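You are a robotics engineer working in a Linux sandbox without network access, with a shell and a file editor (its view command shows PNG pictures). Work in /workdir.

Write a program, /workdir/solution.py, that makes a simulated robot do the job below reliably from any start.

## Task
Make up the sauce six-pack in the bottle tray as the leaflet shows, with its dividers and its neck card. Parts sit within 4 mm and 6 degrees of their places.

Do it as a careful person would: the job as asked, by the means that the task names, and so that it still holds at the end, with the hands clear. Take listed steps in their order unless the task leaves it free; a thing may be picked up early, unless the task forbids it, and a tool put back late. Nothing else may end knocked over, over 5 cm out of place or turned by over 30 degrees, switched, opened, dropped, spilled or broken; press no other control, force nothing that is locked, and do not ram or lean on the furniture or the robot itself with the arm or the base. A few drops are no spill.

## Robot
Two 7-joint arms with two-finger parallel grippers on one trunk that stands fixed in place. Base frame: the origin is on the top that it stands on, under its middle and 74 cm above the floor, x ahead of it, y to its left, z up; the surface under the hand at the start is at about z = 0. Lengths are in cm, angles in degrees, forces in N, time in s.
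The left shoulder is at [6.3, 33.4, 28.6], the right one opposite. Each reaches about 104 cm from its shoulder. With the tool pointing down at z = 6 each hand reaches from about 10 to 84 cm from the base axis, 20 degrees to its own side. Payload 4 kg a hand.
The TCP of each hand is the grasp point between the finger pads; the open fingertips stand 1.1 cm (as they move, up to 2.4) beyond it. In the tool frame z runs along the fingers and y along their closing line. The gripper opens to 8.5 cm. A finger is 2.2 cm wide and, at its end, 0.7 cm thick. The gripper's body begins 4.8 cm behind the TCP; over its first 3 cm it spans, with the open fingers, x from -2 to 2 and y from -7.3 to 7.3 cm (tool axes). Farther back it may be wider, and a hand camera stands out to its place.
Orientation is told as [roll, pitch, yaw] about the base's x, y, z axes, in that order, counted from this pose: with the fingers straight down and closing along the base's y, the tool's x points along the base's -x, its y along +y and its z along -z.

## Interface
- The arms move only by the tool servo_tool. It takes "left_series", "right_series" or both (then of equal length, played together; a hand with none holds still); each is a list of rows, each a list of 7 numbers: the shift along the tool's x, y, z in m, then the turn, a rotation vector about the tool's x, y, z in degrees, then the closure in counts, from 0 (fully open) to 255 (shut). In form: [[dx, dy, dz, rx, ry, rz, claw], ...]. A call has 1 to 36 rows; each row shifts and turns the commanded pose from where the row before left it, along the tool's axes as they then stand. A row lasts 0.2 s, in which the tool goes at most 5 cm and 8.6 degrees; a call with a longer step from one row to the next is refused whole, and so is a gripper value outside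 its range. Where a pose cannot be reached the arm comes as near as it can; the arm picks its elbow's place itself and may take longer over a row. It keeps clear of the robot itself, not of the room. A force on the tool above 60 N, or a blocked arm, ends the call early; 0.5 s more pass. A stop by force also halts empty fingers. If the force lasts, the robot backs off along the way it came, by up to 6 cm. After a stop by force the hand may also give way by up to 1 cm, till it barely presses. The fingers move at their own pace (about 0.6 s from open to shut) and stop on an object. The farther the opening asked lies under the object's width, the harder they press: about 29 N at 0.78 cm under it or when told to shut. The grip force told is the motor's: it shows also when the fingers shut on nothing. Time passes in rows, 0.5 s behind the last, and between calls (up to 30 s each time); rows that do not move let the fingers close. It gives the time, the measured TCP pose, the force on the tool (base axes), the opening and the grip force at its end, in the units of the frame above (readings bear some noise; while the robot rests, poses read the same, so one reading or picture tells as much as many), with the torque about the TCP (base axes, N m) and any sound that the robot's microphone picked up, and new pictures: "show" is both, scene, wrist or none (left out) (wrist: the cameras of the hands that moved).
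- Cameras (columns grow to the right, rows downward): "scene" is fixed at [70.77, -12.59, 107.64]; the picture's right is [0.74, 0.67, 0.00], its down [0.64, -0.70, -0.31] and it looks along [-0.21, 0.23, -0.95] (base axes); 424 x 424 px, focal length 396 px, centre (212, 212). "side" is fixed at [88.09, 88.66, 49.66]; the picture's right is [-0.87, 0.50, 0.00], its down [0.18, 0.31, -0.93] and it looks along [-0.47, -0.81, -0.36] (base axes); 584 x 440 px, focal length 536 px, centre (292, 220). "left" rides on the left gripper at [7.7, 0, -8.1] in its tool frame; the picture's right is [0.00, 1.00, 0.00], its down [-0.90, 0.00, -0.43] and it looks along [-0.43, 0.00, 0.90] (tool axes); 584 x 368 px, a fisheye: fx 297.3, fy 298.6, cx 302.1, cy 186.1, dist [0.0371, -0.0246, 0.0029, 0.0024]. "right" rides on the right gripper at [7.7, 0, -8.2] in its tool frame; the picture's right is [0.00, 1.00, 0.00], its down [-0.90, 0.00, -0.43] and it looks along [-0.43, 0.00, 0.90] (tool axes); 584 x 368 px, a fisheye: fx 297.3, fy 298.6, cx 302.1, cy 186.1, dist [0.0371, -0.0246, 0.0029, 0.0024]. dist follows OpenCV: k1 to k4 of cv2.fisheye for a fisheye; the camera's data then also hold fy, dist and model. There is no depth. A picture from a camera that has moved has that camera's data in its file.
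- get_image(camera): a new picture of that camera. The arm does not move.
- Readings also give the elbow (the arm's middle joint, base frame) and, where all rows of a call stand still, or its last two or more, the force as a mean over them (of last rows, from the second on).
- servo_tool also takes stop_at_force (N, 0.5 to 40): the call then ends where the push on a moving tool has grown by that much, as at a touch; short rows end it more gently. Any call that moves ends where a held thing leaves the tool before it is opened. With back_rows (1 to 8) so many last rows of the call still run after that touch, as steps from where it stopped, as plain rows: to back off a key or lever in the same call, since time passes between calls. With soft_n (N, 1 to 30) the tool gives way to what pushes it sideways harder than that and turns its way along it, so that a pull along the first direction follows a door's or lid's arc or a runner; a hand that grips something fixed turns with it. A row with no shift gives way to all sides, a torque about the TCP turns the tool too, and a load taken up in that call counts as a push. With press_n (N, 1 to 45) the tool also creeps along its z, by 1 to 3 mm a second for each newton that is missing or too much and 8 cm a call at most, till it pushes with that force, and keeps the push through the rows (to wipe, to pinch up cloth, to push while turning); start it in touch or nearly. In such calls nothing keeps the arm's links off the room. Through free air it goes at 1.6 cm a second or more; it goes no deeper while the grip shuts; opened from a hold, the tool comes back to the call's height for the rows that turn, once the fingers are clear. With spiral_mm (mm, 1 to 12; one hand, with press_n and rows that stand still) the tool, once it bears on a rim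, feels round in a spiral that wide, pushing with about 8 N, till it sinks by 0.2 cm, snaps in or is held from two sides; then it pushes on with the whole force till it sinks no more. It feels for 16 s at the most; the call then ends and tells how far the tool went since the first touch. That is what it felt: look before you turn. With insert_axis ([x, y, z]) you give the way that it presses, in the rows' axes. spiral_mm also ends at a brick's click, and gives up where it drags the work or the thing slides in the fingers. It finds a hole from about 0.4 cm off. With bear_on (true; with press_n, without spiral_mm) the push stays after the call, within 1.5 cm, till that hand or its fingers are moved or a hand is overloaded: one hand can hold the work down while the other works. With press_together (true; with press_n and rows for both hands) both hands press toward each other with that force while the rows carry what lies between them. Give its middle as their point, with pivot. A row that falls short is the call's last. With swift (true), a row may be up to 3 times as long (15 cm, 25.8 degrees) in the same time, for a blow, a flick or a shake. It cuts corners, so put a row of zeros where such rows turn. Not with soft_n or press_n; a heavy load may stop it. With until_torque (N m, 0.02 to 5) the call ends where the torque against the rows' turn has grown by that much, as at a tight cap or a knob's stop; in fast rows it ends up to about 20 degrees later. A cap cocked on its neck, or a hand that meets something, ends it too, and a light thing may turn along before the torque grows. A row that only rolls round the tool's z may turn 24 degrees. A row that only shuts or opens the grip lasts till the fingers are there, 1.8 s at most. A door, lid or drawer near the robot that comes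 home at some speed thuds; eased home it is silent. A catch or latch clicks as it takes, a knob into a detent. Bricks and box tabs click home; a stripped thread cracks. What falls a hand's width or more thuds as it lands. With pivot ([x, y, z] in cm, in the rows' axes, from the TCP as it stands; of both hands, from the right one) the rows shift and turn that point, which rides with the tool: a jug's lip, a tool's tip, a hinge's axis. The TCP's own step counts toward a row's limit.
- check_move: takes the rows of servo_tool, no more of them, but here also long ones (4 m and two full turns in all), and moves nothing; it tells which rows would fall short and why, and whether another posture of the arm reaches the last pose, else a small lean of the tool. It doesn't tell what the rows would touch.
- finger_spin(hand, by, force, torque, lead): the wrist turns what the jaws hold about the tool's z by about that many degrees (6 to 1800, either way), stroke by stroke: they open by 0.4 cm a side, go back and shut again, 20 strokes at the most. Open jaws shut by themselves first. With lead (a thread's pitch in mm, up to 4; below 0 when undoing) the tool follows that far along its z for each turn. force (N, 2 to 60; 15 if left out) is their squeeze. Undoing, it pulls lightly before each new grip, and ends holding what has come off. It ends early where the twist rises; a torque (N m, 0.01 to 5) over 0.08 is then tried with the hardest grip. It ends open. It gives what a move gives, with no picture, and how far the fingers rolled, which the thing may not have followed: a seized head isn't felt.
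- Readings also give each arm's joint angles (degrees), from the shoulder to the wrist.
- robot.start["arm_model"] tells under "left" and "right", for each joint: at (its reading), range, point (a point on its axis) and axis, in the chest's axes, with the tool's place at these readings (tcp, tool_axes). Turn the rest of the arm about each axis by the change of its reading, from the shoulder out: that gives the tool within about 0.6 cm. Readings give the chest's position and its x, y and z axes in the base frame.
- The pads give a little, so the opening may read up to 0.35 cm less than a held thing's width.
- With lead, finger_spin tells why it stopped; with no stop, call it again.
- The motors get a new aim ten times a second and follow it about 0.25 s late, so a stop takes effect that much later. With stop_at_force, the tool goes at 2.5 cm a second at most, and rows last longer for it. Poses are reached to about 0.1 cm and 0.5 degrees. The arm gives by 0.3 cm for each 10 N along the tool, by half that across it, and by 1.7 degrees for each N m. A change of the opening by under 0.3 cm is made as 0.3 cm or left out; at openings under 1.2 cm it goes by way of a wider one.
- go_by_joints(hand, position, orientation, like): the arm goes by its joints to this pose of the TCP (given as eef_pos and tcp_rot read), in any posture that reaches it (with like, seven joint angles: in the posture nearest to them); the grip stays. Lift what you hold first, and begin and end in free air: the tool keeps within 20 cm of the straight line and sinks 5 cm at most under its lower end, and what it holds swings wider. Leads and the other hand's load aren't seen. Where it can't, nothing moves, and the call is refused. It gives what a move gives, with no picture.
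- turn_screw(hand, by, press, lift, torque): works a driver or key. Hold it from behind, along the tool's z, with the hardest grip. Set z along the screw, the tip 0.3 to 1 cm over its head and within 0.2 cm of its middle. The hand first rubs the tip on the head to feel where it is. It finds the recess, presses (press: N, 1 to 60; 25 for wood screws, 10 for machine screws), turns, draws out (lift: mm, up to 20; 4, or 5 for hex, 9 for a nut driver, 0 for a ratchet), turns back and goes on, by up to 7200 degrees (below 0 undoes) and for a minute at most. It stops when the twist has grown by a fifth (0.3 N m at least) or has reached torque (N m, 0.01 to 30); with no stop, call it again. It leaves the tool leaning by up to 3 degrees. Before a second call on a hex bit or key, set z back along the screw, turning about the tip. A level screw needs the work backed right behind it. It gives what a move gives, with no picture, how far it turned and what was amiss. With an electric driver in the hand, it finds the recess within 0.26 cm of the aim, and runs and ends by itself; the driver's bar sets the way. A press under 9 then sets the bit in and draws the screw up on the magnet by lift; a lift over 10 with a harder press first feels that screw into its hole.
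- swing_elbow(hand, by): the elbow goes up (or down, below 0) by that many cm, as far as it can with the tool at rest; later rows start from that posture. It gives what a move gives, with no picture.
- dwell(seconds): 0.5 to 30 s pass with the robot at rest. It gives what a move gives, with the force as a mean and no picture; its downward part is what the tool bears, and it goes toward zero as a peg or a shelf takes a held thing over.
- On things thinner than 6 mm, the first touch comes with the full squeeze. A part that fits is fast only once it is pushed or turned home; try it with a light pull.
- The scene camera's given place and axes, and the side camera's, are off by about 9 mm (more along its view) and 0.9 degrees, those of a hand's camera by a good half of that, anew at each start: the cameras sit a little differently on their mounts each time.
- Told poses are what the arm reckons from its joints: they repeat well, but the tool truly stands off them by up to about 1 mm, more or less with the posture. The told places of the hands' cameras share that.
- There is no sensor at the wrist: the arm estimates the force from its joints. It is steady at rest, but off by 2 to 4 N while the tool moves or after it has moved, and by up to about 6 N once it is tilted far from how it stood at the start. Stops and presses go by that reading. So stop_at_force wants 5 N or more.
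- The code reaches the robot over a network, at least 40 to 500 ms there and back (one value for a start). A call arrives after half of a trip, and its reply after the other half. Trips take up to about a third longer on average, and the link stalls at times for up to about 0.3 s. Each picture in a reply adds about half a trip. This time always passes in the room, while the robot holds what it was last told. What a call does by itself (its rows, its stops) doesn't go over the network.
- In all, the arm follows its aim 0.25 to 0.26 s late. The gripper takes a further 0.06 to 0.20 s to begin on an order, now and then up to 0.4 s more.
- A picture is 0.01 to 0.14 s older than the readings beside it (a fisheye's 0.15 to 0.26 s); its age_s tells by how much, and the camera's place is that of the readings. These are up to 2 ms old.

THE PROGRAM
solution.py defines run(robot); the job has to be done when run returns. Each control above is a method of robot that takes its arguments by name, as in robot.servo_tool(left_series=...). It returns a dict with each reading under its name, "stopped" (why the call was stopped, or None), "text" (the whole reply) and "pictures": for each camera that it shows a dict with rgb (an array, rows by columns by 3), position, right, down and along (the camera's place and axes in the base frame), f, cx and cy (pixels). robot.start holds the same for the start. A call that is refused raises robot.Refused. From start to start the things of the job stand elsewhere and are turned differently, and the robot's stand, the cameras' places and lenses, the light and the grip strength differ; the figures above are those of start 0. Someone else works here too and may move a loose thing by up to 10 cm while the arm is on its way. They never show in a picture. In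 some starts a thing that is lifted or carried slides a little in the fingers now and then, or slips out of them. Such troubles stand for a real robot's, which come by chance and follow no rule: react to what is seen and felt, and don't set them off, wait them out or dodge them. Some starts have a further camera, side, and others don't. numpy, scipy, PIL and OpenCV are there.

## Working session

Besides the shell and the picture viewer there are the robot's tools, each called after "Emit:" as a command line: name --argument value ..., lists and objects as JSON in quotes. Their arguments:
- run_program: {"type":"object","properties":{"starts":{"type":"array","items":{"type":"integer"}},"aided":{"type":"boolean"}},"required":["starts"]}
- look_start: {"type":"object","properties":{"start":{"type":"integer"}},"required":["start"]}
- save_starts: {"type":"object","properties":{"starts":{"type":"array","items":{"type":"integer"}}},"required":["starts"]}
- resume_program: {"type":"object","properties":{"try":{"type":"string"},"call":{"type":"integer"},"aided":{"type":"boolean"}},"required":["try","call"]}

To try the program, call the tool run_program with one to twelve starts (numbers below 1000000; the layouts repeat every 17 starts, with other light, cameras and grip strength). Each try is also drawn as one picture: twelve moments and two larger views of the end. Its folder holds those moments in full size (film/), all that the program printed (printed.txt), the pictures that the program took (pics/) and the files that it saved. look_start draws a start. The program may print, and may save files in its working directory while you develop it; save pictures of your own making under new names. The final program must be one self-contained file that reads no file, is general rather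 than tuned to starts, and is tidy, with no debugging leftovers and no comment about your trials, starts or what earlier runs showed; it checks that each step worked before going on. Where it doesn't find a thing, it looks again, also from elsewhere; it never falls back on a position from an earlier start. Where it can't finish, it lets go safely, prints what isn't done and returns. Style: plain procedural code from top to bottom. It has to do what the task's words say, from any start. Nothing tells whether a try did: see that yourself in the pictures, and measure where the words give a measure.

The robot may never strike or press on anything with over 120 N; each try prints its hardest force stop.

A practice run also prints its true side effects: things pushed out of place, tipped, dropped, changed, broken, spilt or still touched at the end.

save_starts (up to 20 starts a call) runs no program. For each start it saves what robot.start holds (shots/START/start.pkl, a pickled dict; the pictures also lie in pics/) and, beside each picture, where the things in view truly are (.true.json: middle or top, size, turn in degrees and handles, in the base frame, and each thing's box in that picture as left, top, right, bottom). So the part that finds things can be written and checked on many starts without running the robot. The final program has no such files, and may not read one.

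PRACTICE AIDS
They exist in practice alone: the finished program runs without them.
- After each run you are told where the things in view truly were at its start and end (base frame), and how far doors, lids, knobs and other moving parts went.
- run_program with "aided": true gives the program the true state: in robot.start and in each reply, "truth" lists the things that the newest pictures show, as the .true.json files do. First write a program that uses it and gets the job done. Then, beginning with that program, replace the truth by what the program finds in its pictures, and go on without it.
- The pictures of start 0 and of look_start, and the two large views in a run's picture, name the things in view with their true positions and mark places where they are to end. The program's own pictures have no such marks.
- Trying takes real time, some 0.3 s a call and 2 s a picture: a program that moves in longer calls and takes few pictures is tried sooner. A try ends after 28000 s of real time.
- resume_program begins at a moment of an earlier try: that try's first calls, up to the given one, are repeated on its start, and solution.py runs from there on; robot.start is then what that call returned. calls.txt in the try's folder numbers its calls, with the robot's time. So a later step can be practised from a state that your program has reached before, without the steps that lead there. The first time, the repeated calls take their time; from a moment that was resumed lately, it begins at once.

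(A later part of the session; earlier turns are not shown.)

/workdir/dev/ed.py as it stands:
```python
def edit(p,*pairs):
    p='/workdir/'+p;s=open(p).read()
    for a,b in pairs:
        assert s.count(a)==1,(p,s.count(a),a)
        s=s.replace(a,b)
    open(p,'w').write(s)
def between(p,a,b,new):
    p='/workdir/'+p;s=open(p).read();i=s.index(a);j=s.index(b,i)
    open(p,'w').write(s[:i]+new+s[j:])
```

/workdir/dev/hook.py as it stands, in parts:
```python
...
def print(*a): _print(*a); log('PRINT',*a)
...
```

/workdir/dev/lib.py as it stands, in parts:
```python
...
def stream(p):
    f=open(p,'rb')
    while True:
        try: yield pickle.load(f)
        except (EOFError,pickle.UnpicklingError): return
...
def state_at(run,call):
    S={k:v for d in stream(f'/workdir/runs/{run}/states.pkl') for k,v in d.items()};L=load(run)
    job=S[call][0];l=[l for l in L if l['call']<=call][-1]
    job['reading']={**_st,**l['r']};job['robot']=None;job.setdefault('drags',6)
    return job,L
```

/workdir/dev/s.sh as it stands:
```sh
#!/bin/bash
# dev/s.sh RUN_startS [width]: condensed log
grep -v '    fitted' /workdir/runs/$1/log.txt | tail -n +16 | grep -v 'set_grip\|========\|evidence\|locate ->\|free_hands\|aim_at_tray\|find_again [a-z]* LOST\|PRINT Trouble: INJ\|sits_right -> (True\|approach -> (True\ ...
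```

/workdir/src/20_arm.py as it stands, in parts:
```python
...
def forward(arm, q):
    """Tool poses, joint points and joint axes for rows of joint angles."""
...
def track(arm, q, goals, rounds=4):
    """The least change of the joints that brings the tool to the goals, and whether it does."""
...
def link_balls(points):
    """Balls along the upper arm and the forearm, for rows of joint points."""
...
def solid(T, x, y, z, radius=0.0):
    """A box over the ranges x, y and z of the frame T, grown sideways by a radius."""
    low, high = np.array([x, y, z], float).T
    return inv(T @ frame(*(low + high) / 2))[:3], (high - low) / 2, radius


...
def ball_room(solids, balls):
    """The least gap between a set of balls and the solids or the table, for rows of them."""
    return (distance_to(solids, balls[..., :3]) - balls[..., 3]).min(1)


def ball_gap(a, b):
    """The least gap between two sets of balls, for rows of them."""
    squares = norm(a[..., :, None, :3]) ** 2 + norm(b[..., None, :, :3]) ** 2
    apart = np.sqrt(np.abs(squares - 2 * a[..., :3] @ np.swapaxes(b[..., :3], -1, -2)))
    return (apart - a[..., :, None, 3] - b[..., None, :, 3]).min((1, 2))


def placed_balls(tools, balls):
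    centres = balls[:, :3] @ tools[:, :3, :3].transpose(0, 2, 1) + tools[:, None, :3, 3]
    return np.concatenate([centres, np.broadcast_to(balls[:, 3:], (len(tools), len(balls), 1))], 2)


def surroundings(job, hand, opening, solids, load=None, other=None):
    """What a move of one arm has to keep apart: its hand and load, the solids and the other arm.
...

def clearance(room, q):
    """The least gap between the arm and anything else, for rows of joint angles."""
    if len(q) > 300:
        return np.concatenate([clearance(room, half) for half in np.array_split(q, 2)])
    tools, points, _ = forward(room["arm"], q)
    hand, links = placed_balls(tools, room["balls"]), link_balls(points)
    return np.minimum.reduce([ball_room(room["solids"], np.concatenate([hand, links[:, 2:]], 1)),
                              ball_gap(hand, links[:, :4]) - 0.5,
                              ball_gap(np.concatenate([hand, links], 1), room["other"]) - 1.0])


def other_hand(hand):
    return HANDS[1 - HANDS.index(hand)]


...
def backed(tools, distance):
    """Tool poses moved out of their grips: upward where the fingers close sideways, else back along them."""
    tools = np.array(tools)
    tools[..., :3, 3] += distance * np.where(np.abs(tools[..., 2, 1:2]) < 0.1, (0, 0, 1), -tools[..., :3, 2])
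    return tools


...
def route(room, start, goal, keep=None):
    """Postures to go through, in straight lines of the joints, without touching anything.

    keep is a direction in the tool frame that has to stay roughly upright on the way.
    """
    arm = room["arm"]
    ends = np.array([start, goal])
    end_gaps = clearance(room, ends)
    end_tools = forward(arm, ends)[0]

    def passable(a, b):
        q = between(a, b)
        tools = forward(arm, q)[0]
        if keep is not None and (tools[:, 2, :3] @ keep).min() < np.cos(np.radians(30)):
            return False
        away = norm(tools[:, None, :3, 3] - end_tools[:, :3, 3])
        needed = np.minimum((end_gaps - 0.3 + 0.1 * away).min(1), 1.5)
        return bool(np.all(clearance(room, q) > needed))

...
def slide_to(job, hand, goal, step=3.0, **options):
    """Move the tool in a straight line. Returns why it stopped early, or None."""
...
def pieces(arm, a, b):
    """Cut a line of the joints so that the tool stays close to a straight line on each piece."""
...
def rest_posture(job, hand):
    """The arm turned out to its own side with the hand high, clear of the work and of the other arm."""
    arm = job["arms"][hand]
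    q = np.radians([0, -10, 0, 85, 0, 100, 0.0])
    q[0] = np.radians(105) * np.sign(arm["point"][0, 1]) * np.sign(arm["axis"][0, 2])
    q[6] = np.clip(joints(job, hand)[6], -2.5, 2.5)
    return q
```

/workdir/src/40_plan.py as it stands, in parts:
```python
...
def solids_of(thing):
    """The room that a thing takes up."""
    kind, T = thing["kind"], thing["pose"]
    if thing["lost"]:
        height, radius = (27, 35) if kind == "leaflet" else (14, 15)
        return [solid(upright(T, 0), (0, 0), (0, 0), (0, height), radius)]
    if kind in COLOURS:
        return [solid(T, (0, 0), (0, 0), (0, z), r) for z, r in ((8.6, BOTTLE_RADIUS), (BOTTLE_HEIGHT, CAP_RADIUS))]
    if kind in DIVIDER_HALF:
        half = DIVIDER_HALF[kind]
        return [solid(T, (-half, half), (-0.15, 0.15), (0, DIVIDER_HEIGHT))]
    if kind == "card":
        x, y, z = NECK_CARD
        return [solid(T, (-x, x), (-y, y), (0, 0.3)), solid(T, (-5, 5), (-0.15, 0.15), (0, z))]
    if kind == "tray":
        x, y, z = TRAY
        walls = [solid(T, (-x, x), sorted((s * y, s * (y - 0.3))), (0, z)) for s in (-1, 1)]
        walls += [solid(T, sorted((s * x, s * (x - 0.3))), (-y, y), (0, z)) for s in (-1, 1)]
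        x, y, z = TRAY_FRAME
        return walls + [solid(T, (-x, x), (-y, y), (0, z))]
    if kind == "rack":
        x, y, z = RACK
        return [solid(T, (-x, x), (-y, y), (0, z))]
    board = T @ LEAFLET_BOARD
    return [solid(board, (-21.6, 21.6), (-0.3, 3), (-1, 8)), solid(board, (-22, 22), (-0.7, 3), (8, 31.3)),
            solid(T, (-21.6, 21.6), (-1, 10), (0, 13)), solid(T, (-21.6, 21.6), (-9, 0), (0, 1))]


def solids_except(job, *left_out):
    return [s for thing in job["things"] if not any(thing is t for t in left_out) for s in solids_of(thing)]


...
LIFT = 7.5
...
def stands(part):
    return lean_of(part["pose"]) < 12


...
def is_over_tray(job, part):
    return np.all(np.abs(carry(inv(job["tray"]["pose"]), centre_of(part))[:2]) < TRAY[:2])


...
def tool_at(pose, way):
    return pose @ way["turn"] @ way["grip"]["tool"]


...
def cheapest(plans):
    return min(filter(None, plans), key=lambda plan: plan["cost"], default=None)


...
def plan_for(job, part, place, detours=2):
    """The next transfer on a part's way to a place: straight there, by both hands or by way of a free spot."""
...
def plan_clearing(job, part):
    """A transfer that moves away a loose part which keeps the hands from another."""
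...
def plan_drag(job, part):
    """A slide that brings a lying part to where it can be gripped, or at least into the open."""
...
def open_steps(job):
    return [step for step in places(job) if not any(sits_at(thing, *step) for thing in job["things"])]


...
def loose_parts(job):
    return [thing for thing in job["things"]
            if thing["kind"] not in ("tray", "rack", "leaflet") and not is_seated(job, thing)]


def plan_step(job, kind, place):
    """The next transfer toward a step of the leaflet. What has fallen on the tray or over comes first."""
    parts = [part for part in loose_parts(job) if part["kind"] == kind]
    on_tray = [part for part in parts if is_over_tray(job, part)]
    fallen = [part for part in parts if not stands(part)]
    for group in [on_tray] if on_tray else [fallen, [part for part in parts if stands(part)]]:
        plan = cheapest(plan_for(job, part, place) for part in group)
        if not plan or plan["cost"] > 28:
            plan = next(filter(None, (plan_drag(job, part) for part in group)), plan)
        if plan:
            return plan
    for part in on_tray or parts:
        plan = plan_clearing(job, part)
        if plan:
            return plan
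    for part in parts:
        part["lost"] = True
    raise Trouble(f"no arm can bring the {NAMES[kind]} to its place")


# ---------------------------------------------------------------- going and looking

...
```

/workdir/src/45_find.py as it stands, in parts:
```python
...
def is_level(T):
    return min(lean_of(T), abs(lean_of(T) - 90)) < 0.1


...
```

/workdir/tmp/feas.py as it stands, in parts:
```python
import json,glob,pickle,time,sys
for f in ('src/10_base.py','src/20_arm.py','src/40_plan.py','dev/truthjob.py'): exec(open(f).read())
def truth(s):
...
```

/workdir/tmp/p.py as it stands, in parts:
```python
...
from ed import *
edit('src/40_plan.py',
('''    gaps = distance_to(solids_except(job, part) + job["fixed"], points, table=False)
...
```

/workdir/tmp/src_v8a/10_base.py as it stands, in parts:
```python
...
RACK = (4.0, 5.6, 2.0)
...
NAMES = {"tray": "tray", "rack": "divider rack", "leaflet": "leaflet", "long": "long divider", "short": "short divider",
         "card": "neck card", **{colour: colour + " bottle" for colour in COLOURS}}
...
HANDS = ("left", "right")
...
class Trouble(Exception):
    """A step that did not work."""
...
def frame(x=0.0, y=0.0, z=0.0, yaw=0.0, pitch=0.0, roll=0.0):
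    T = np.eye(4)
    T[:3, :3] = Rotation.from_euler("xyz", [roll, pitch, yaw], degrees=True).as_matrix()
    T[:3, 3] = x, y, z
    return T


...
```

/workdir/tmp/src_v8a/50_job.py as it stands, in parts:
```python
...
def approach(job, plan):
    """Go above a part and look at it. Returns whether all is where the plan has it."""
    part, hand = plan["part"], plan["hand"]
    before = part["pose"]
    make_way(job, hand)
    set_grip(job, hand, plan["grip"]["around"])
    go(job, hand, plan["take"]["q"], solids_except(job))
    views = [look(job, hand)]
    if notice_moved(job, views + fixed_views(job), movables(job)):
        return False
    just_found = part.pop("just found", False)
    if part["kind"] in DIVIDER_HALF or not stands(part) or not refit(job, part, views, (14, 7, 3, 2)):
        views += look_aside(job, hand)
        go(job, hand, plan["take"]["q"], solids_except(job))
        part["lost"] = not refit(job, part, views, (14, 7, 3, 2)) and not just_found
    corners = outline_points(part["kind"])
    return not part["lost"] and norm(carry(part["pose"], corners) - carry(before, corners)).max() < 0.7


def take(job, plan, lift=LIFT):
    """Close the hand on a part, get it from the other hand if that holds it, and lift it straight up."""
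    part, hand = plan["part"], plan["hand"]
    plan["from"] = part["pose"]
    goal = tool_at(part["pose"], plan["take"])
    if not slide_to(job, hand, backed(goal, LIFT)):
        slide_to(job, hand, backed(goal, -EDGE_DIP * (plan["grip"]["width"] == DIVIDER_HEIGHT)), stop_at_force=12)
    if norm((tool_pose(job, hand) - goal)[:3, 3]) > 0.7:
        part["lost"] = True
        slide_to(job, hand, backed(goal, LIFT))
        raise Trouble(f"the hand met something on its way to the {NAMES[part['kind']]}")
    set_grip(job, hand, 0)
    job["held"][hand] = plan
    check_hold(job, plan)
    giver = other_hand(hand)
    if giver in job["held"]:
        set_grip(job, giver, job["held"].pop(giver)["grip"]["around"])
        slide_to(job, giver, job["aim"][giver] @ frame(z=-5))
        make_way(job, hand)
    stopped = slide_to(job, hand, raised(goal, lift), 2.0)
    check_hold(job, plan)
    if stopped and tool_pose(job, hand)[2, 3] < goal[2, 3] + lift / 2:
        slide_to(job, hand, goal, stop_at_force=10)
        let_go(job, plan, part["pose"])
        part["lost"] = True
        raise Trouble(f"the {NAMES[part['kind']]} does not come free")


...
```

```bash
cd /workdir && export OMP_NUM_THREADS=1 && python - <<'E'
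import sys;sys.path.insert(0,'dev')
from ed import *
edit('src/40_plan.py',('''        x, y, z = RACK
        return [solid(T, (-x, x), (-y, y), (0, z))]''','''        x, y, z = RACK
        return [solid(T, (-x, x), (-y, y), (-z, z))]'''))
between('src/40_plan.py','def plan_step','# ---------------------------------------------------------------- going','''def plan_step(job, kind, place):
    """The next move toward a step of the leaflet. What has fallen on the tray, or fallen over, comes first."""
    parts = [part for part in loose_parts(job) if part["kind"] == kind]
    chosen = [part for part in parts if is_over_tray(job, part)] or parts
    for part in sorted(chosen, key=stands):
        plan = cheapest(plan_for(job, other, place) for other in chosen if stands(other) == stands(part))
''')
s=open('src/40_plan.py').read()
i=s.index('    for part in sorted(chosen, key=stands):');j=s.index('# ---------------------------------------------------------------- going')
s=s[:i]+'''    plans = [plan for part in chosen for plan in [plan_for(job, part, place)] if plan]
    handy = [plan for plan in plans if plan["cost"] < 28]
    plan = (cheapest(plan for plan in handy if not stands(plan["part"])) or cheapest(handy)
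            or next(filter(None, (plan_drag(job, part) for part in chosen)), None) or cheapest(plans)
            or next(filter(None, (plan_clearing(job, part) for part in chosen)), None))
    if not plan:
        for part in parts:
            part["lost"] = True
        raise Trouble(f"no arm can bring the {NAMES[kind]} to its place")
    return plan


'''+s[j:]
s=s.replace('plans = [plan for part in chosen for plan in [plan_for(job, part, place)] if plan]','plans = list(filter(None, (plan_for(job, part, place) for part in chosen)))')
open('src/40_plan.py','w').write(s)
edit('src/50_job.py',('''    just_found = part.pop("just found", False)
    if part["kind"] in''','''    just_found = part.pop("just found", False)
    if just_found and not is_level(before):
        return True
    if part["kind"] in'''))
E
sed -n '/^def approach/,/^def take/p' src/50_job.py; dev/s.sh 027_start603 170 | head -30
```

```text
def approach(job, plan):
    """Go above a part and look at it. Returns whether all is where the plan has it."""
    part, hand = plan["part"], plan["hand"]
    before = part["pose"]
    make_way(job, hand)
    set_grip(job, hand, plan["grip"]["around"])
    go(job, hand, plan["take"]["q"], solids_except(job))
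    views = [look(job, hand)]
    if notice_moved(job, views + fixed_views(job), movables(job)):
        return False
    just_found = part.pop("just found", False)
    if just_found and not is_level(before):
        return True
    if part["kind"] in DIVIDER_HALF or not stands(part) or not refit(job, part, views, (14, 7, 3, 2)):
        views += look_aside(job, hand)
        go(job, hand, plan["take"]["q"], solids_except(job))
        part["lost"] = not refit(job, part, views, (14, 7, 3, 2)) and not just_found
    corners = outline_points(part["kind"])
    return not part["lost"] and norm(carry(part["pose"], corners) - carry(before, corners)).max() < 0.7


def take(job, plan, lift=LIFT):
[c37] plan_step -> right cost 1.9 grip 0.3,2.6 lean 0 to [ 39.97 -15. 0.3 ] lean 0
[c49] take -> 0.29 (0.0s)
[c50] INJECT lean long 0.35
[c68] find_again -> long at [ 33.43 -39.86 4.34] lean 40 err [-0.07 0.04 0.04] tilt 40 (5.6s)
[c68] plan_step -> left cost 17.6 grip 0.3,2.0 lean 20 to [40. 0. 20.] lean 45 HANDOVER
[c85] take -> 0.29 (0.0s)
[c96] stopped go_by_joints stopped (left hand): the arm was blocked
[c96] PRINT Trouble: the left arm did not arrive (stopped (left hand): the arm was blocked
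[c99] stopped servo_tool stopped in row 2 (left hand): the held thing left the tool
[c113] find_again -> long at [48.65 -5.28 2.86] lean 10 err [-0.05 -0.08 -0.04] tilt 10 (5.5s)
[c113] plan_step -> left cost 4.4 grip 0.3,2.6 lean 0 to [ 39.97 -15. 0.3 ] lean 0
[c125] take -> 0.29 (0.0s)
[c129] lower -> (True, array([-0.03, -0.02, -0.03, -0.1 , 0.2 , -0.24]), [-0.1, 1.0, 1.1]) (0.0s)
[c133] plan_step -> right cost 4.2 grip 0.3,2.6 lean 0 to [ 39.97 -17.65 0.3 ] lean 0
[c148] take -> 0.29 (0.0s)
[c149] INJECT drop short 0.5
[c167] find_again -> short at [ 42.39 -39.45 1.66] lean 112 err [-0.01 0.05 0.16] tilt 111 (5.1s)
[c167] plan_step -> right cost 14.0 grip 5.8,7.2 lean 90 to [40. 0. 20.] lean 45 HANDOVER
[c179] take -> 5.79 (0.0s)
[c191] take -> 0.29 (0.0s)
[c195] lower -> (True, array([ 0.03, 0.01, 0.03, 0. , -0.3 , 0.31]), [-0.1, -0.1, 1.0]) (0.0s)
[c199] plan_step -> right cost 4.8 grip 0.3,2.6 lean 0 to [ 39.96 -12.35 0.3 ] lean 0
[c214] take -> 0.29 (0.0s)
[c219] lower -> (True, array([-0. , -0.04, 0.05, -0.3 , 0.1 , 0. ]), [2.1, -1.0, 2.7]) (0.0s)
[c227] PRINT Not in place: green bottle, green bottle, red bottle, red bottle, yellow bottle, yellow bottle, neck card.
```

```bash
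cd /workdir && export OMP_NUM_THREADS=1 && python - <<'E'
import sys;sys.path.insert(0,'dev')
from ed import *
edit('src/50_job.py',('    if just_found and not is_level(before):\n','    if not is_level(before):\n'))
E
sed -n 84,100p runs/027_start603/calls.txt | cut -c1-260; grep -n ' c9[0-9]\]' runs/027_start603/log.txt | cut -c1-250
cat > tmp/q5.py <<'E'
exec(open('dev/sim.py').read())
job,L=state_at('027_start603',68);plan=plan_step(job,*open_steps(job)[0]) if 0 else None
S={k:v for d in stream('runs/027_start603/states.pkl') for k,v in d.items()};print(sorted(S))
j=S[96][0];print({h:j['aim'][h][:3] for h in HANDS});p=j['held']['right'];print(p['part']['pose'],np.degrees(p['take']['q']),p['grip'])
E
python tmp/q5.py
```

```text
84 200.8 s servo_tool
85 202.4 s servo_tool
86 207.0 s go_by_joints
87 210.7 s go_by_joints
88 211.7 s servo_tool
89 216.2 s go_by_joints
90 220.6 s go_by_joints
91 221.6 s servo_tool
92 225.3 s servo_tool
93 226.7 s servo_tool
94 227.8 s servo_tool
95 229.0 s servo_tool
96 231.3 s go_by_joints
97 232.7 s dwell
98 233.8 s servo_tool
99 235.4 s servo_tool
100 236.4 s servo_tool
64:[ 226.7 c93] set_grip -> ('right', 0, 0.29) (0.0s)
65:[ 227.8 c94] set_grip -> ('left', 2.0, 1.99) (0.0s)
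66:[ 229.0 c96]   stopped go_by_joints stopped (left hand): the arm was blocked; the commanded pose is now the measured one
67:[ 231.3 c96] take TROUBLE the left arm did not arrive (stopped (left hand): the arm was blocked; the commanded pose is now the measured one)
68:[ 231.3 c96] PRINT Trouble: the left arm did not arrive (stopped (left hand): the arm was blocked; the commanded pose is now the measured one).
69:[ 231.3 c96] free_hands 
70:[ 233.8 c98] set_grip -> ('right', 2.6, 2.64) (0.0s)
71:[ 233.8 c99]   stopped servo_tool stopped in row 2 (left hand): the held thing left the tool; the commanded pose is now the measured one
[37, 53, 58, 68, 96, 101, 113, 133, 152, 157, 167, 199]
{'left': array([[ 0.98,  0.19, -0.1 , 36.28],
       [ 0.21, -0.84,  0.5 ,  4.83],
       [ 0.01, -0.51, -0.86, 27.46]]), 'right': array([[ 0.94, -0.  , -0.34, 45.11],
       [ 0.24, -0.71,  0.66, -3.92],
       [-0.24, -0.71, -0.66, 23.92]])}
[[ 1.    0.    0.   40.  ]
 [ 0.    0.71 -0.71  0.  ]
 [ 0.    0.71  0.71 20.  ]
 [ 0.    0.    0.    1.  ]] [-12.71  38.28 -28.89  80.14 -29.43  80.62   4.42] {'tool': array([[-0.94,  0.  ,  0.34, -5.11],
       [ 0.  ,  1.  ,  0.  ,  0.  ],
       [-0.34,  0.  , -0.94,  5.55],
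       [ 0.  ,  0.  ,  0.  ,  1.  ]]), 'cost': 1.44, 'width': 0.3, 'around': 2.6, 'release': 1.5}
```

```bash
cd /workdir && export OMP_NUM_THREADS=1 && cat > tmp/q5.py <<'E'
exec(open('dev/sim.py').read())
for f in sorted(glob.glob('/workdir/tmp/src_v8a/*.py')): exec(compile(open(f).read(),f,'exec'))
job,L=state_at('027_start603',68);plan=plan_step(job,*open_steps(job)[0]);on=plan['onward']
print(plan['grip']['tool'][:3],plan['turn'][0,0],on['grip']['tool'][:3],on['take']['turn'][0,0]) if 0 else None
part=plan['part'];part['pose']=plan['place'];A=job['arms']
G=tool_at(plan['place'],plan['put']);Tk=tool_at(plan['place'],on['take']);print(G[:3],Tk[:3],sep='\n')
q=plan['put']['q'][None]
for s in np.linspace(0,5,5): q,_=track(A['left'],q,(G@frame(z=-s))[None])
r=on['take']['q'][None]
for s in np.linspace(7.5,0,5): r,_=track(A['right'],r,backed(Tk,s)[None])
job['reading']['left_joint angles']=np.degrees(q[0]);job['reading']['right_joint angles']=np.degrees(r[0]);job['reading']['left_opening']=2
room=surroundings(job,'left',2,solids_except(job));rest=rest_posture(job,'left');w=route(room,q[0],rest);print(np.degrees(q),np.degrees(w))
line=between(q[0],w[0])[:12];T,P,_=forward(A['left'],line)
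print(T[:,:3,3].T);hb=placed_balls(T,room['balls'])
print('part',ball_room(solids_of(part),hb));print('other',ball_gap(hb,room['other']),ball_gap(link_balls(P),room['other']))
print(pieces(A['left'],q[0],w[0]))
E
python tmp/q5.py; grep -n -i -B1 -A3 'blocked' runs/027_start603/printed.txt | head; ls runs/027_start603
```

```text
[[ 0.94 -0.    0.34 32.52]
 [-0.24 -0.71  0.66 -2.06]
 [ 0.24 -0.71 -0.66 22.06]]
[[ 0.94 -0.   -0.34 45.11]
 [ 0.24 -0.71  0.66 -3.92]
 [-0.24 -0.71 -0.66 23.92]]
[[ 76.3   47.8   -0.03  62.49  30.89 107.41 -68.79]] [[  73.39   41.27    0.53   64.18   33.37  109.76  -63.14]
 [-105.    -10.      0.     85.      0.    100.    -68.79]]
[[30.81 31.49 32.13 32.74 33.31]
 [-5.38 -4.62 -3.8  -2.93 -2.02]
 [25.38 26.88 28.36 29.82 31.27]]
part [ 0.7  -0.06  1.42  3.09  4.78]
other [-0.15  0.33  1.13  2.18  3.27] [ 7.93  8.73  9.68 10.75 11.52]
[array([ 1.28,  0.72,  0.01,  1.12,  0.58,  1.92, -1.1 ])]
1-Trouble: INJECT 53.
2:Trouble: the left arm did not arrive (stopped (left hand): the arm was blocked; the commanded pose is now the measured one).
3-Trouble: INJECT 152.
4-Not in place: green bottle, green bottle, red bottle, red bottle, yellow bottle, yellow bottle, neck card.
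5-t 495.1 calls 227 cpu 36 MB 254
calls.txt
film
film.png
log.pkl
log.txt
pics
printed.txt
solution.py
states.pkl
```

```bash
cd /workdir && export OMP_NUM_THREADS=1 && python - <<'E'
import sys;sys.path.insert(0,'dev')
from ed import *
between('src/20_arm.py','def clearance','def other_hand','''def gaps_of(room, q):
    """The least gaps between the arm and the solids, itself and the other arm, for rows of joint angles."""
    if len(q) > 300:
        return np.concatenate([gaps_of(room, half) for half in np.array_split(q, 2)])
    tools, points, _ = forward(room["arm"], q)
    hand, links = placed_balls(tools, room["balls"]), link_balls(points)
    return np.c_[ball_room(room["solids"], np.concatenate([hand, links[:, 2:]], 1)),
                 ball_gap(hand, links[:, :4]) - 0.5,
                 ball_gap(np.concatenate([hand, links], 1), room["other"]) - 1.0]


def clearance(room, q):
    return gaps_of(room, q).min(1)


''')
edit('src/20_arm.py',('end_gaps = clearance(room, ends)','end_gaps = gaps_of(room, ends)'),
('''        needed = np.minimum((end_gaps - 0.3 + 0.1 * away).min(1), 1.5)
        return bool(np.all(clearance(room, q) > needed))''','''        needed = np.minimum((end_gaps - 0.3 + 0.1 * away[..., None]).min(1), 1.5)
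        return bool(np.all(gaps_of(room, q) > needed))'''))
edit('src/50_job.py',('slide_to(job, giver, job["aim"][giver] @ frame(z=-5))','slide_to(job, giver, job["aim"][giver] @ frame(z=-LIFT))'))
E
(timeout 575 python tmp/e.py 0 > tmp/e0.txt 2>&1 & timeout 575 python tmp/e.py 1 > tmp/e1.txt 2>&1; wait); cat tmp/e0.txt tmp/e1.txt | cut -c1-220
```

```text
0 13 l1(0.3,2.6) l3(0.3,2.6) l2(0.3,2.6) l1(2.6,5.0) l1(2.6,5.0) l0(2.6,5.0) l0(2.6,5.0) l1(2.6,5.0) l1(2.6,5.0) l2(0.3,3.0) 13s
2 13 l6(0.3,2.6) l5(0.3,2.6) l5(0.3,2.6) l2(2.6,5.0) l3(2.6,5.0) l1(2.6,5.0) r4(2.6,5.0) r1(2.6,5.0) r1(2.6,5.0) l5(0.3,3.0) 9s
4 13 l2(0.3,2.6) l3(0.3,2.6) l2(0.3,2.6) l0(2.6,5.0) l1(2.6,5.0) l0(2.6,5.0) l1(2.6,5.0) l1(2.6,5.0) l2(2.6,5.0) l2(0.3,3.0) 13s
6 13 l2(0.3,2.6) l3(0.3,2.6) l3(0.3,2.6) l1(2.6,5.0) l1(2.6,5.0) l1(2.6,5.0) l3(2.6,5.0) l1(2.6,5.0) l2(2.6,5.0) l2(0.3,3.0) 13s
8 13 r3(0.3,2.6) r3(0.3,2.6) r2(0.3,2.6) r0(2.6,5.0) r1(2.6,5.0) r0(2.6,5.0) r1(2.6,5.0) r1(2.6,5.0) l2(2.6,5.0) r3(0.3,3.0) 13s
10 13 l5(0.3,2.6) l5(0.3,2.6) l5(0.3,2.6) l1(2.6,5.0) r4(2.6,5.0) r0(2.6,5.0) r3(2.6,5.0) r1(2.6,5.0) r2(2.6,5.0) l8(0.3,3.0) 11s
12 13 l5(0.3,2.6) l5(0.3,2.6) l4(0.3,2.6) l2(2.6,5.0) r3(2.6,5.0) r1(2.6,5.0) r3(2.6,5.0) r1(2.6,5.0) r4(2.6,5.0) l4(0.3,3.0) 14s
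14 12 l5(0.3,2.6) r4(0.3,2.6) r4(0.3,2.6) r1(2.6,5.0) l3(2.6,5.0) r4(2.6,5.0) r3(2.6,5.0) l4(2.6,5.0) l3(2.6,5.0) l3(0.3,3.0) 10s
16 13 l6(0.3,2.6) l5(0.3,2.6) l5(0.3,2.6) l2(2.6,5.0) l3(2.6,5.0) l1(2.6,5.0) r4(2.6,5.0) r1(2.6,5.0) r1(2.6,5.0) l5(0.3,3.0) 12s
1 13 l1(0.3,2.6) l3(0.3,2.6) l2(0.3,2.6) l0(2.6,5.0) l0(2.6,5.0) l0(2.6,5.0) l1(2.6,5.0) l1(2.6,5.0) l2(2.6,5.0) l2(0.3,3.0) 13s
3 13 l1(0.3,2.6) l3(0.3,2.6) l2(0.3,2.6) l0(2.6,5.0) l1(2.6,5.0) l1(2.6,5.0) r2(2.6,5.0) r1(2.6,5.0) l2(2.6,5.0) l2(0.3,3.0) 12s
5 13 l5(0.3,2.6) l5(0.3,2.6) l4(0.3,2.6) l2(2.6,5.0) l4(2.6,5.0) l2(2.6,5.0) r4(2.6,5.0) r1(2.6,5.0) r1(2.6,5.0) l8(0.3,3.0) 16s
7 13 l5(0.3,2.6) l5(0.3,2.6) l5(0.3,2.6) l2(2.6,5.0) l4(2.6,5.0) l1(2.6,5.0) r4(2.6,5.0) r1(2.6,5.0) r1(2.6,5.0) l5(0.3,3.0) 10s
9 13 l2(0.3,2.6) l3(0.3,2.6) l3(0.3,2.6) l1(2.6,5.0) l2(2.6,5.0) l0(2.6,5.0) l4(2.6,5.0) l2(2.6,5.0) l3(2.6,5.0) l3(0.3,3.0) 10s
11 13 r3(0.3,2.6) r3(0.3,2.6) r3(0.3,2.6) r0(2.6,5.0) l2(2.6,5.0) l0(2.6,5.0) l1(2.6,5.0) l1(2.6,5.0) l1(2.6,5.0) l2(0.3,3.0) 11s
13 13 l2(0.3,2.6) l3(0.3,2.6) l3(0.3,2.6) l1(2.6,5.0) l1(2.6,5.0) l0(2.6,5.0) l1(2.6,5.0) l1(2.6,5.0) l1(2.6,5.0) l2(0.3,3.0) 11s
15 13 l7(0.3,2.6) l5(0.3,2.6) l4(0.3,2.6) l1(2.6,5.0) l3(2.6,5.0) l1(2.6,5.0) r4(2.6,5.0) r1(2.6,5.0) r1(2.6,5.0) l5(0.3,3.0) 12s
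```

```bash
cd /workdir && export OMP_NUM_THREADS=1 && (python tmp/loc.py 0 tmp/loc0.txt > tmp/loc0.err 2>&1 & python tmp/loc.py 1 tmp/loc1.txt > tmp/loc1.err 2>&1; wait); cat tmp/loc0.txt tmp/loc1.txt | sort > tmp/loc_v8b.txt; wc -l tmp/loc_v8b.txt; awk '{d=$7-$9; if(d<0)d=-d; if($3==0||$5>0.4||(d>8&&d<172)||$NF~/:/) print}' tmp/loc_v8b.txt | cut -c1-150
```

```text
Still running in the background as job /tmp/bash_jobs.1000/eb8f6747cc8c (pid 22329).
```

```bash
cat /tmp/bash_jobs.1000/eb8f6747cc8c/stdout; cd /workdir; grep -v 'No such' tmp/loc0.err tmp/loc1.err | tail -n 5
```

```text
198 tmp/loc_v8b.txt
012_start21 66 1 long 1.72 lean 0 tilt 4 z 3.3 d [-1.31 -1.09  0.2 ] 6s
016_start203 232 0 red 22.50 lean 0 tilt 0 z 6.7 d [ -0.59 -21.24   7.42] 2s
016_start203 265 0 red 22.50 lean 0 tilt 0 z 6.7 d [ -0.59 -21.24   7.42] 2s
016_start203 298 0 red 22.50 lean 0 tilt 0 z 6.7 d [ -0.59 -21.24   7.42] 2s
016_start205 139 0 short 18.14 lean 89 tilt 7 z 3.5 d [-17.72  -3.67  -1.23] 6s
016_start205 167 0 short 45.58 lean 90 tilt 7 z 3.5 d [-38.43 -24.28  -3.35] 4s
016_start205 197 0 short 50.65 lean 90 tilt 7 z 3.5 d [-45.03 -22.95  -3.39] 4s
016_start205 223 0 short 45.68 lean 90 tilt 7 z 3.5 d [-38.39 -24.53  -3.35] 4s
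016_start205 250 0 short 50.56 lean 90 tilt 7 z 3.5 d [-44.85 -23.1   -3.38] 2s
016_start205 279 0 short 51.25 lean 90 tilt 7 z 3.5 d [-46.37 -21.57  -3.36] 3s
016_start205 309 0 short 50.75 lean 90 tilt 7 z 3.5 d [-45.3  -22.63  -3.37] 2s
016_start205 337 0 short 51.37 lean 90 tilt 7 z 3.5 d [-46.6  -21.35  -3.37] 3s
016_start205 367 0 short 50.67 lean 90 tilt 7 z 3.5 d [-45.15 -22.75  -3.4 ] 2s
016_start205 396 0 short 51.34 lean 90 tilt 7 z 3.5 d [-46.55 -21.37  -3.35] 3s
016_start207 362 1 card 0.42 lean 0 tilt 3 z 3.6 d [ 0.02  0.13 -0.4 ] 3s
027_start603 113 1 long 0.22 lean 0 tilt 10 z 2.9 d [0.2  0.09 0.  ] 7s
027_start603 167 1 short 0.17 lean 112 tilt 111 z 1.5 d [-0.01  0.05  0.16] 6s short:0.6
027_start605 86 1 short 0.50 lean 0 tilt 7 z 3.5 d [-0.47  0.17  0.  ] 6s
027_start606 237 1 short 0.06 lean 32 tilt 34 z 4.5 d [0.04 0.03 0.03] 6s short:0.4
027_start606 265 1 short 0.13 lean 31 tilt 34 z 4.5 d [ 0.03 -0.03  0.13] 5s short:0.5
027_start606 319 1 short 0.21 lean 33 tilt 32 z 4.5 d [ 0.13 -0.1  -0.13] 5s short:0.4
027_start608 272 1 short 0.28 lean 37 tilt 41 z 4.3 d [-0.28 -0.02  0.02] 6s short:1.4
027_start608 297 1 short 0.21 lean 32 tilt 34 z 4.3 d [-0.18  0.07  0.07] 6s short:1.3
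027_start608 74 1 long 0.25 lean 47 tilt 49 z 3.8 d [-0.22  0.09  0.07] 7s short:2.7
027_start608 93 0 short 0.33 lean 0 tilt 7 z 3.5 d [-0.33 -0.   -0.  ] 5s
027_start609 438 1 short 0.16 lean 0 tilt 7 z 3.5 d [ 0.16  0.01 -0.  ] 6s short:1.3
027_start609 471 1 short 0.14 lean 96 tilt 95 z 1.8 d [-0.06  0.11  0.06] 6s short:1.3
027_start611 167 1 short 0.78 lean 65 tilt 49 z 3.8 d [-0.39  0.35 -0.58] 6s
027_start611 208 1 short 0.34 lean 0 tilt 7 z 3.5 d [-0.28  0.19  0.  ] 5s short:0.7
```

```bash
cd /workdir && export OMP_NUM_THREADS=1 && grep -E '012_start21 66|611 167|608 74|608 93|609 438|608 272' tmp/loc_v8a.txt; python tmp/loc2.py 012_21:66 027_611:167 027_608:74 027_608:93 027_609:438 | awk '/^0/{print;n=0;next} {print}' | cut -c1-120 | awk '/^0/{print;next} $NF>=0.0{a[$0]++; if($NF+0>40)print}'
```

```text
012_start21 66 1 long 0.07 lean 4 tilt 4 z 3.3 d [-0.04  0.06 -0.03] 5s
027_start608 272 1 short 0.27 lean 37 tilt 41 z 4.3 d [-0.27  0.01  0.02] 4s short:1.4
027_start608 74 1 long 0.24 lean 48 tilt 49 z 3.8 d [-0.2   0.06  0.12] 4s
027_start608 93 0 short 0.33 lean 0 tilt 7 z 3.5 d [-0.33 -0.   -0.  ] 4s
027_start609 438 1 short 0.17 lean 0 tilt 7 z 3.5 d [ 0.16 -0.02  0.  ] 4s short:1.3
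027_start611 167 1 short 0.37 lean 48 tilt 49 z 3.8 d [-0.23  0.26 -0.13] 4s
012_21:66 True long 1.72 lean 0 truth in rack [6.48 3.95 3.3 ] 4 []
   from lean   0 e  6.5 -> lean   1 e  4.65 z 3.5 agree 367 0.53 ev 127 20.9 worth 99
   from lean   0 e  4.0 -> lean   1 e  1.72 z 3.5 agree 484 0.65 ev 158 2.9 worth 247
   from lean   0 e  0.7 -> lean   1 e  0.41 z 2.9 agree 616 0.79 ev 174 0.0 worth 310
   from lean   0 e  3.9 -> lean   1 e  2.19 z 2.9 agree 446 0.63 ev 149 3.4 worth 227
   from lean   0 e  1.6 -> lean   1 e  1.61 z 4.9 agree 347 0.36 ev 154 6.4 worth 185
   from lean   0 e  4.0 -> lean   6 e  2.58 z 4.9 agree 245 0.26 ev 139 29.8 worth 63
   from lean   4 e  0.3 -> lean   4 e  0.07 z 3.3 agree 715 0.90 ev 182 0.0 worth 345
   from lean   3 e  0.3 -> lean   4 e  0.07 z 3.3 agree 715 0.90 ev 182 0.0 worth 344
   from lean   6 e  0.4 -> lean   3 e  0.11 z 3.2 agree 684 0.88 ev 181 0.0 worth 339
   from lean 176 e  0.3 -> lean 177 e  0.95 z 3.2 agree 586 0.79 ev 171 2.0 worth 295
   from lean 177 e  0.3 -> lean 177 e  0.95 z 3.2 agree 588 0.79 ev 171 2.0 worth 295
   from lean 174 e  0.4 -> lean 177 e  0.93 z 3.2 agree 580 0.78 ev 171 2.0 worth 294
   from lean   0 e  0.7 -> lean   4 e  0.07 z 3.3 agree 718 0.90 ev 181 0.0 worth 345
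   from lean   0 e  3.9 -> lean   3 e  1.75 z 3.3 agree 517 0.69 ev 161 3.0 worth 257
   from lean   0 e  1.6 -> lean   3 e  0.07 z 3.3 agree 714 0.89 ev 181 0.0 worth 343
   from lean   0 e  4.0 -> lean   2 e  2.32 z 3.2 agree 546 0.67 ev 163 8.0 worth 232
027_611:167 True short 0.78 lean 65 truth in rack [-0.47  1.83  3.8 ] 49 []
   from lean  90 e  1.8 -> lean  90 e  1.82 z 2.1 agree 352 0.58 ev 167 12.4 worth 204
   from lean  90 e  1.8 -> lean  90 e  1.84 z 2.1 agree 324 0.53 ev 171 12.0 worth 206
   from lean 174 e  0.9 -> lean 166 e  2.02 z 5.6 agree 149 0.37 ev 72 9.9 worth 58
   from lean 173 e  1.0 -> lean 167 e  2.02 z 5.5 agree 149 0.37 ev 68 9.8 worth 54
   from lean 175 e  0.9 -> lean 169 e  1.54 z 5.1 agree 130 0.38 ev 71 7.7 worth 66
   from lean   6 e  0.9 -> lean  46 e  0.35 z 3.6 agree 221 0.46 ev 142 0.0 worth 208
   from lean   7 e  1.0 -> lean   2 e  0.54 z 3.4 agree 104 0.48 ev 54 5.7 worth 54
   from lean   5 e  0.9 -> lean  48 e  0.37 z 3.7 agree 278 0.59 ev 152 0.0 worth 242
   from lean   0 e  1.1 -> lean  47 e  0.35 z 3.7 agree 299 0.54 ev 173 0.1 worth 265
   from lean  90 e  5.1 -> lean  80 e  3.41 z 1.5 agree 178 0.56 ev 61 0.9 worth 91
   from lean  90 e  5.6 -> lean  75 e  3.60 z 1.3 agree 116 0.38 ev 38 2.1 worth 44
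   from lean   0 e  1.3 -> lean  37 e  0.95 z 4.6 agree 207 0.34 ev 126 1.7 worth 162
   from lean  90 e  1.8 -> lean  65 e  0.78 z 3.2 agree 422 0.69 ev 169 0.1 worth 286
   from lean  90 e  5.1 -> lean  97 e  3.88 z 1.2 agree 153 0.55 ev 48 2.3 worth 64
   from lean  90 e  1.8 -> lean  98 e  1.80 z 2.2 agree 327 0.54 ev 156 10.1 worth 194
027_608:74 True long 0.25 lean 47 truth in rack [0.08 1.81 3.8 ] 49 []
   from lean   0 e  1.8 -> lean   7 e  1.67 z 3.5 agree 235 0.50 ev 42 1.2 worth 57
   from lean   0 e  1.1 -> lean   2 e  1.04 z 2.9 agree 82 0.32 ev 89 2.3 worth 108
   from lean   0 e  3.5 -> lean   4 e  2.76 z 2.9 agree 108 0.30 ev 93 18.4 worth 50
   from lean  90 e  1.8 -> lean  90 e  1.97 z 2.1 agree 408 0.48 ev 265 31.9 worth 251
   from lean  90 e  1.8 -> lean  90 e  1.72 z 2.1 agree 463 0.52 ev 270 32.4 worth 264
   from lean  36 e  1.3 -> lean  47 e  0.25 z 3.9 agree 712 0.87 ev 258 0.2 worth 482
   from lean  36 e  1.3 -> lean  47 e  0.25 z 3.9 agree 713 0.87 ev 258 0.2 worth 483
   from lean  37 e  1.6 -> lean  47 e  0.25 z 3.9 agree 711 0.87 ev 258 0.2 worth 482
   from lean 144 e  1.3 -> lean 134 e  0.85 z 3.9 agree 558 0.70 ev 251 7.6 worth 387
   from lean 144 e  1.3 -> lean 134 e  0.85 z 3.9 agree 558 0.70 ev 251 7.7 worth 386
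   from lean 143 e  1.6 -> lean 134 e  0.85 z 3.9 agree 560 0.71 ev 251 7.7 worth 388
   from lean  90 e  1.8 -> lean  94 e  2.12 z 1.9 agree 370 0.46 ev 180 28.0 worth 141
   from lean  90 e  4.7 -> lean  67 e  3.14 z 3.3 agree 254 0.34 ev 197 32.6 worth 132
   from lean  90 e  1.8 -> lean  50 e  0.19 z 3.9 agree 707 0.76 ev 259 0.0 worth 455
027_608:93 False short 0.33 lean 0 truth in rack [ 0.01 -0.38  3.5 ] 7 ['short']
027_609:438 True short 0.16 lean 0 truth in rack [ 2.15 -0.45  3.5 ] 7 []
   from lean   0 e  2.2 -> lean   7 e  0.06 z 3.5 agree 420 0.86 ev 116 0.0 worth 215
   from lean   0 e  0.6 -> lean   7 e  0.06 z 3.5 agree 427 0.86 ev 116 0.0 worth 216
   from lean   0 e  0.8 -> lean   6 e  0.63 z 2.9 agree 306 0.64 ev 105 0.0 worth 173
   from lean   0 e  1.5 -> lean  10 e  1.38 z 4.9 agree 344 0.52 ev 107 8.5 worth 125
   from lean   8 e  0.5 -> lean   7 e  0.18 z 3.3 agree 443 0.91 ev 114 0.0 worth 217
   from lean  12 e  0.3 -> lean   7 e  0.18 z 3.3 agree 435 0.90 ev 114 0.0 worth 216
   from lean   7 e  0.3 -> lean   7 e  0.18 z 3.3 agree 443 0.91 ev 114 0.0 worth 217
   from lean 172 e  0.5 -> lean 172 e  0.80 z 3.3 agree 322 0.76 ev 104 0.2 worth 181
   from lean 168 e  0.3 -> lean 172 e  0.82 z 3.2 agree 318 0.76 ev 104 0.2 worth 182
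   from lean 173 e  0.3 -> lean 172 e  0.79 z 3.3 agree 320 0.77 ev 104 0.1 worth 183
   from lean   0 e  0.8 -> lean   7 e  0.19 z 3.3 agree 446 0.91 ev 114 0.0 worth 218
   from lean   0 e  1.5 -> lean   7 e  0.17 z 3.3 agree 435 0.90 ev 114 0.0 worth 217
```

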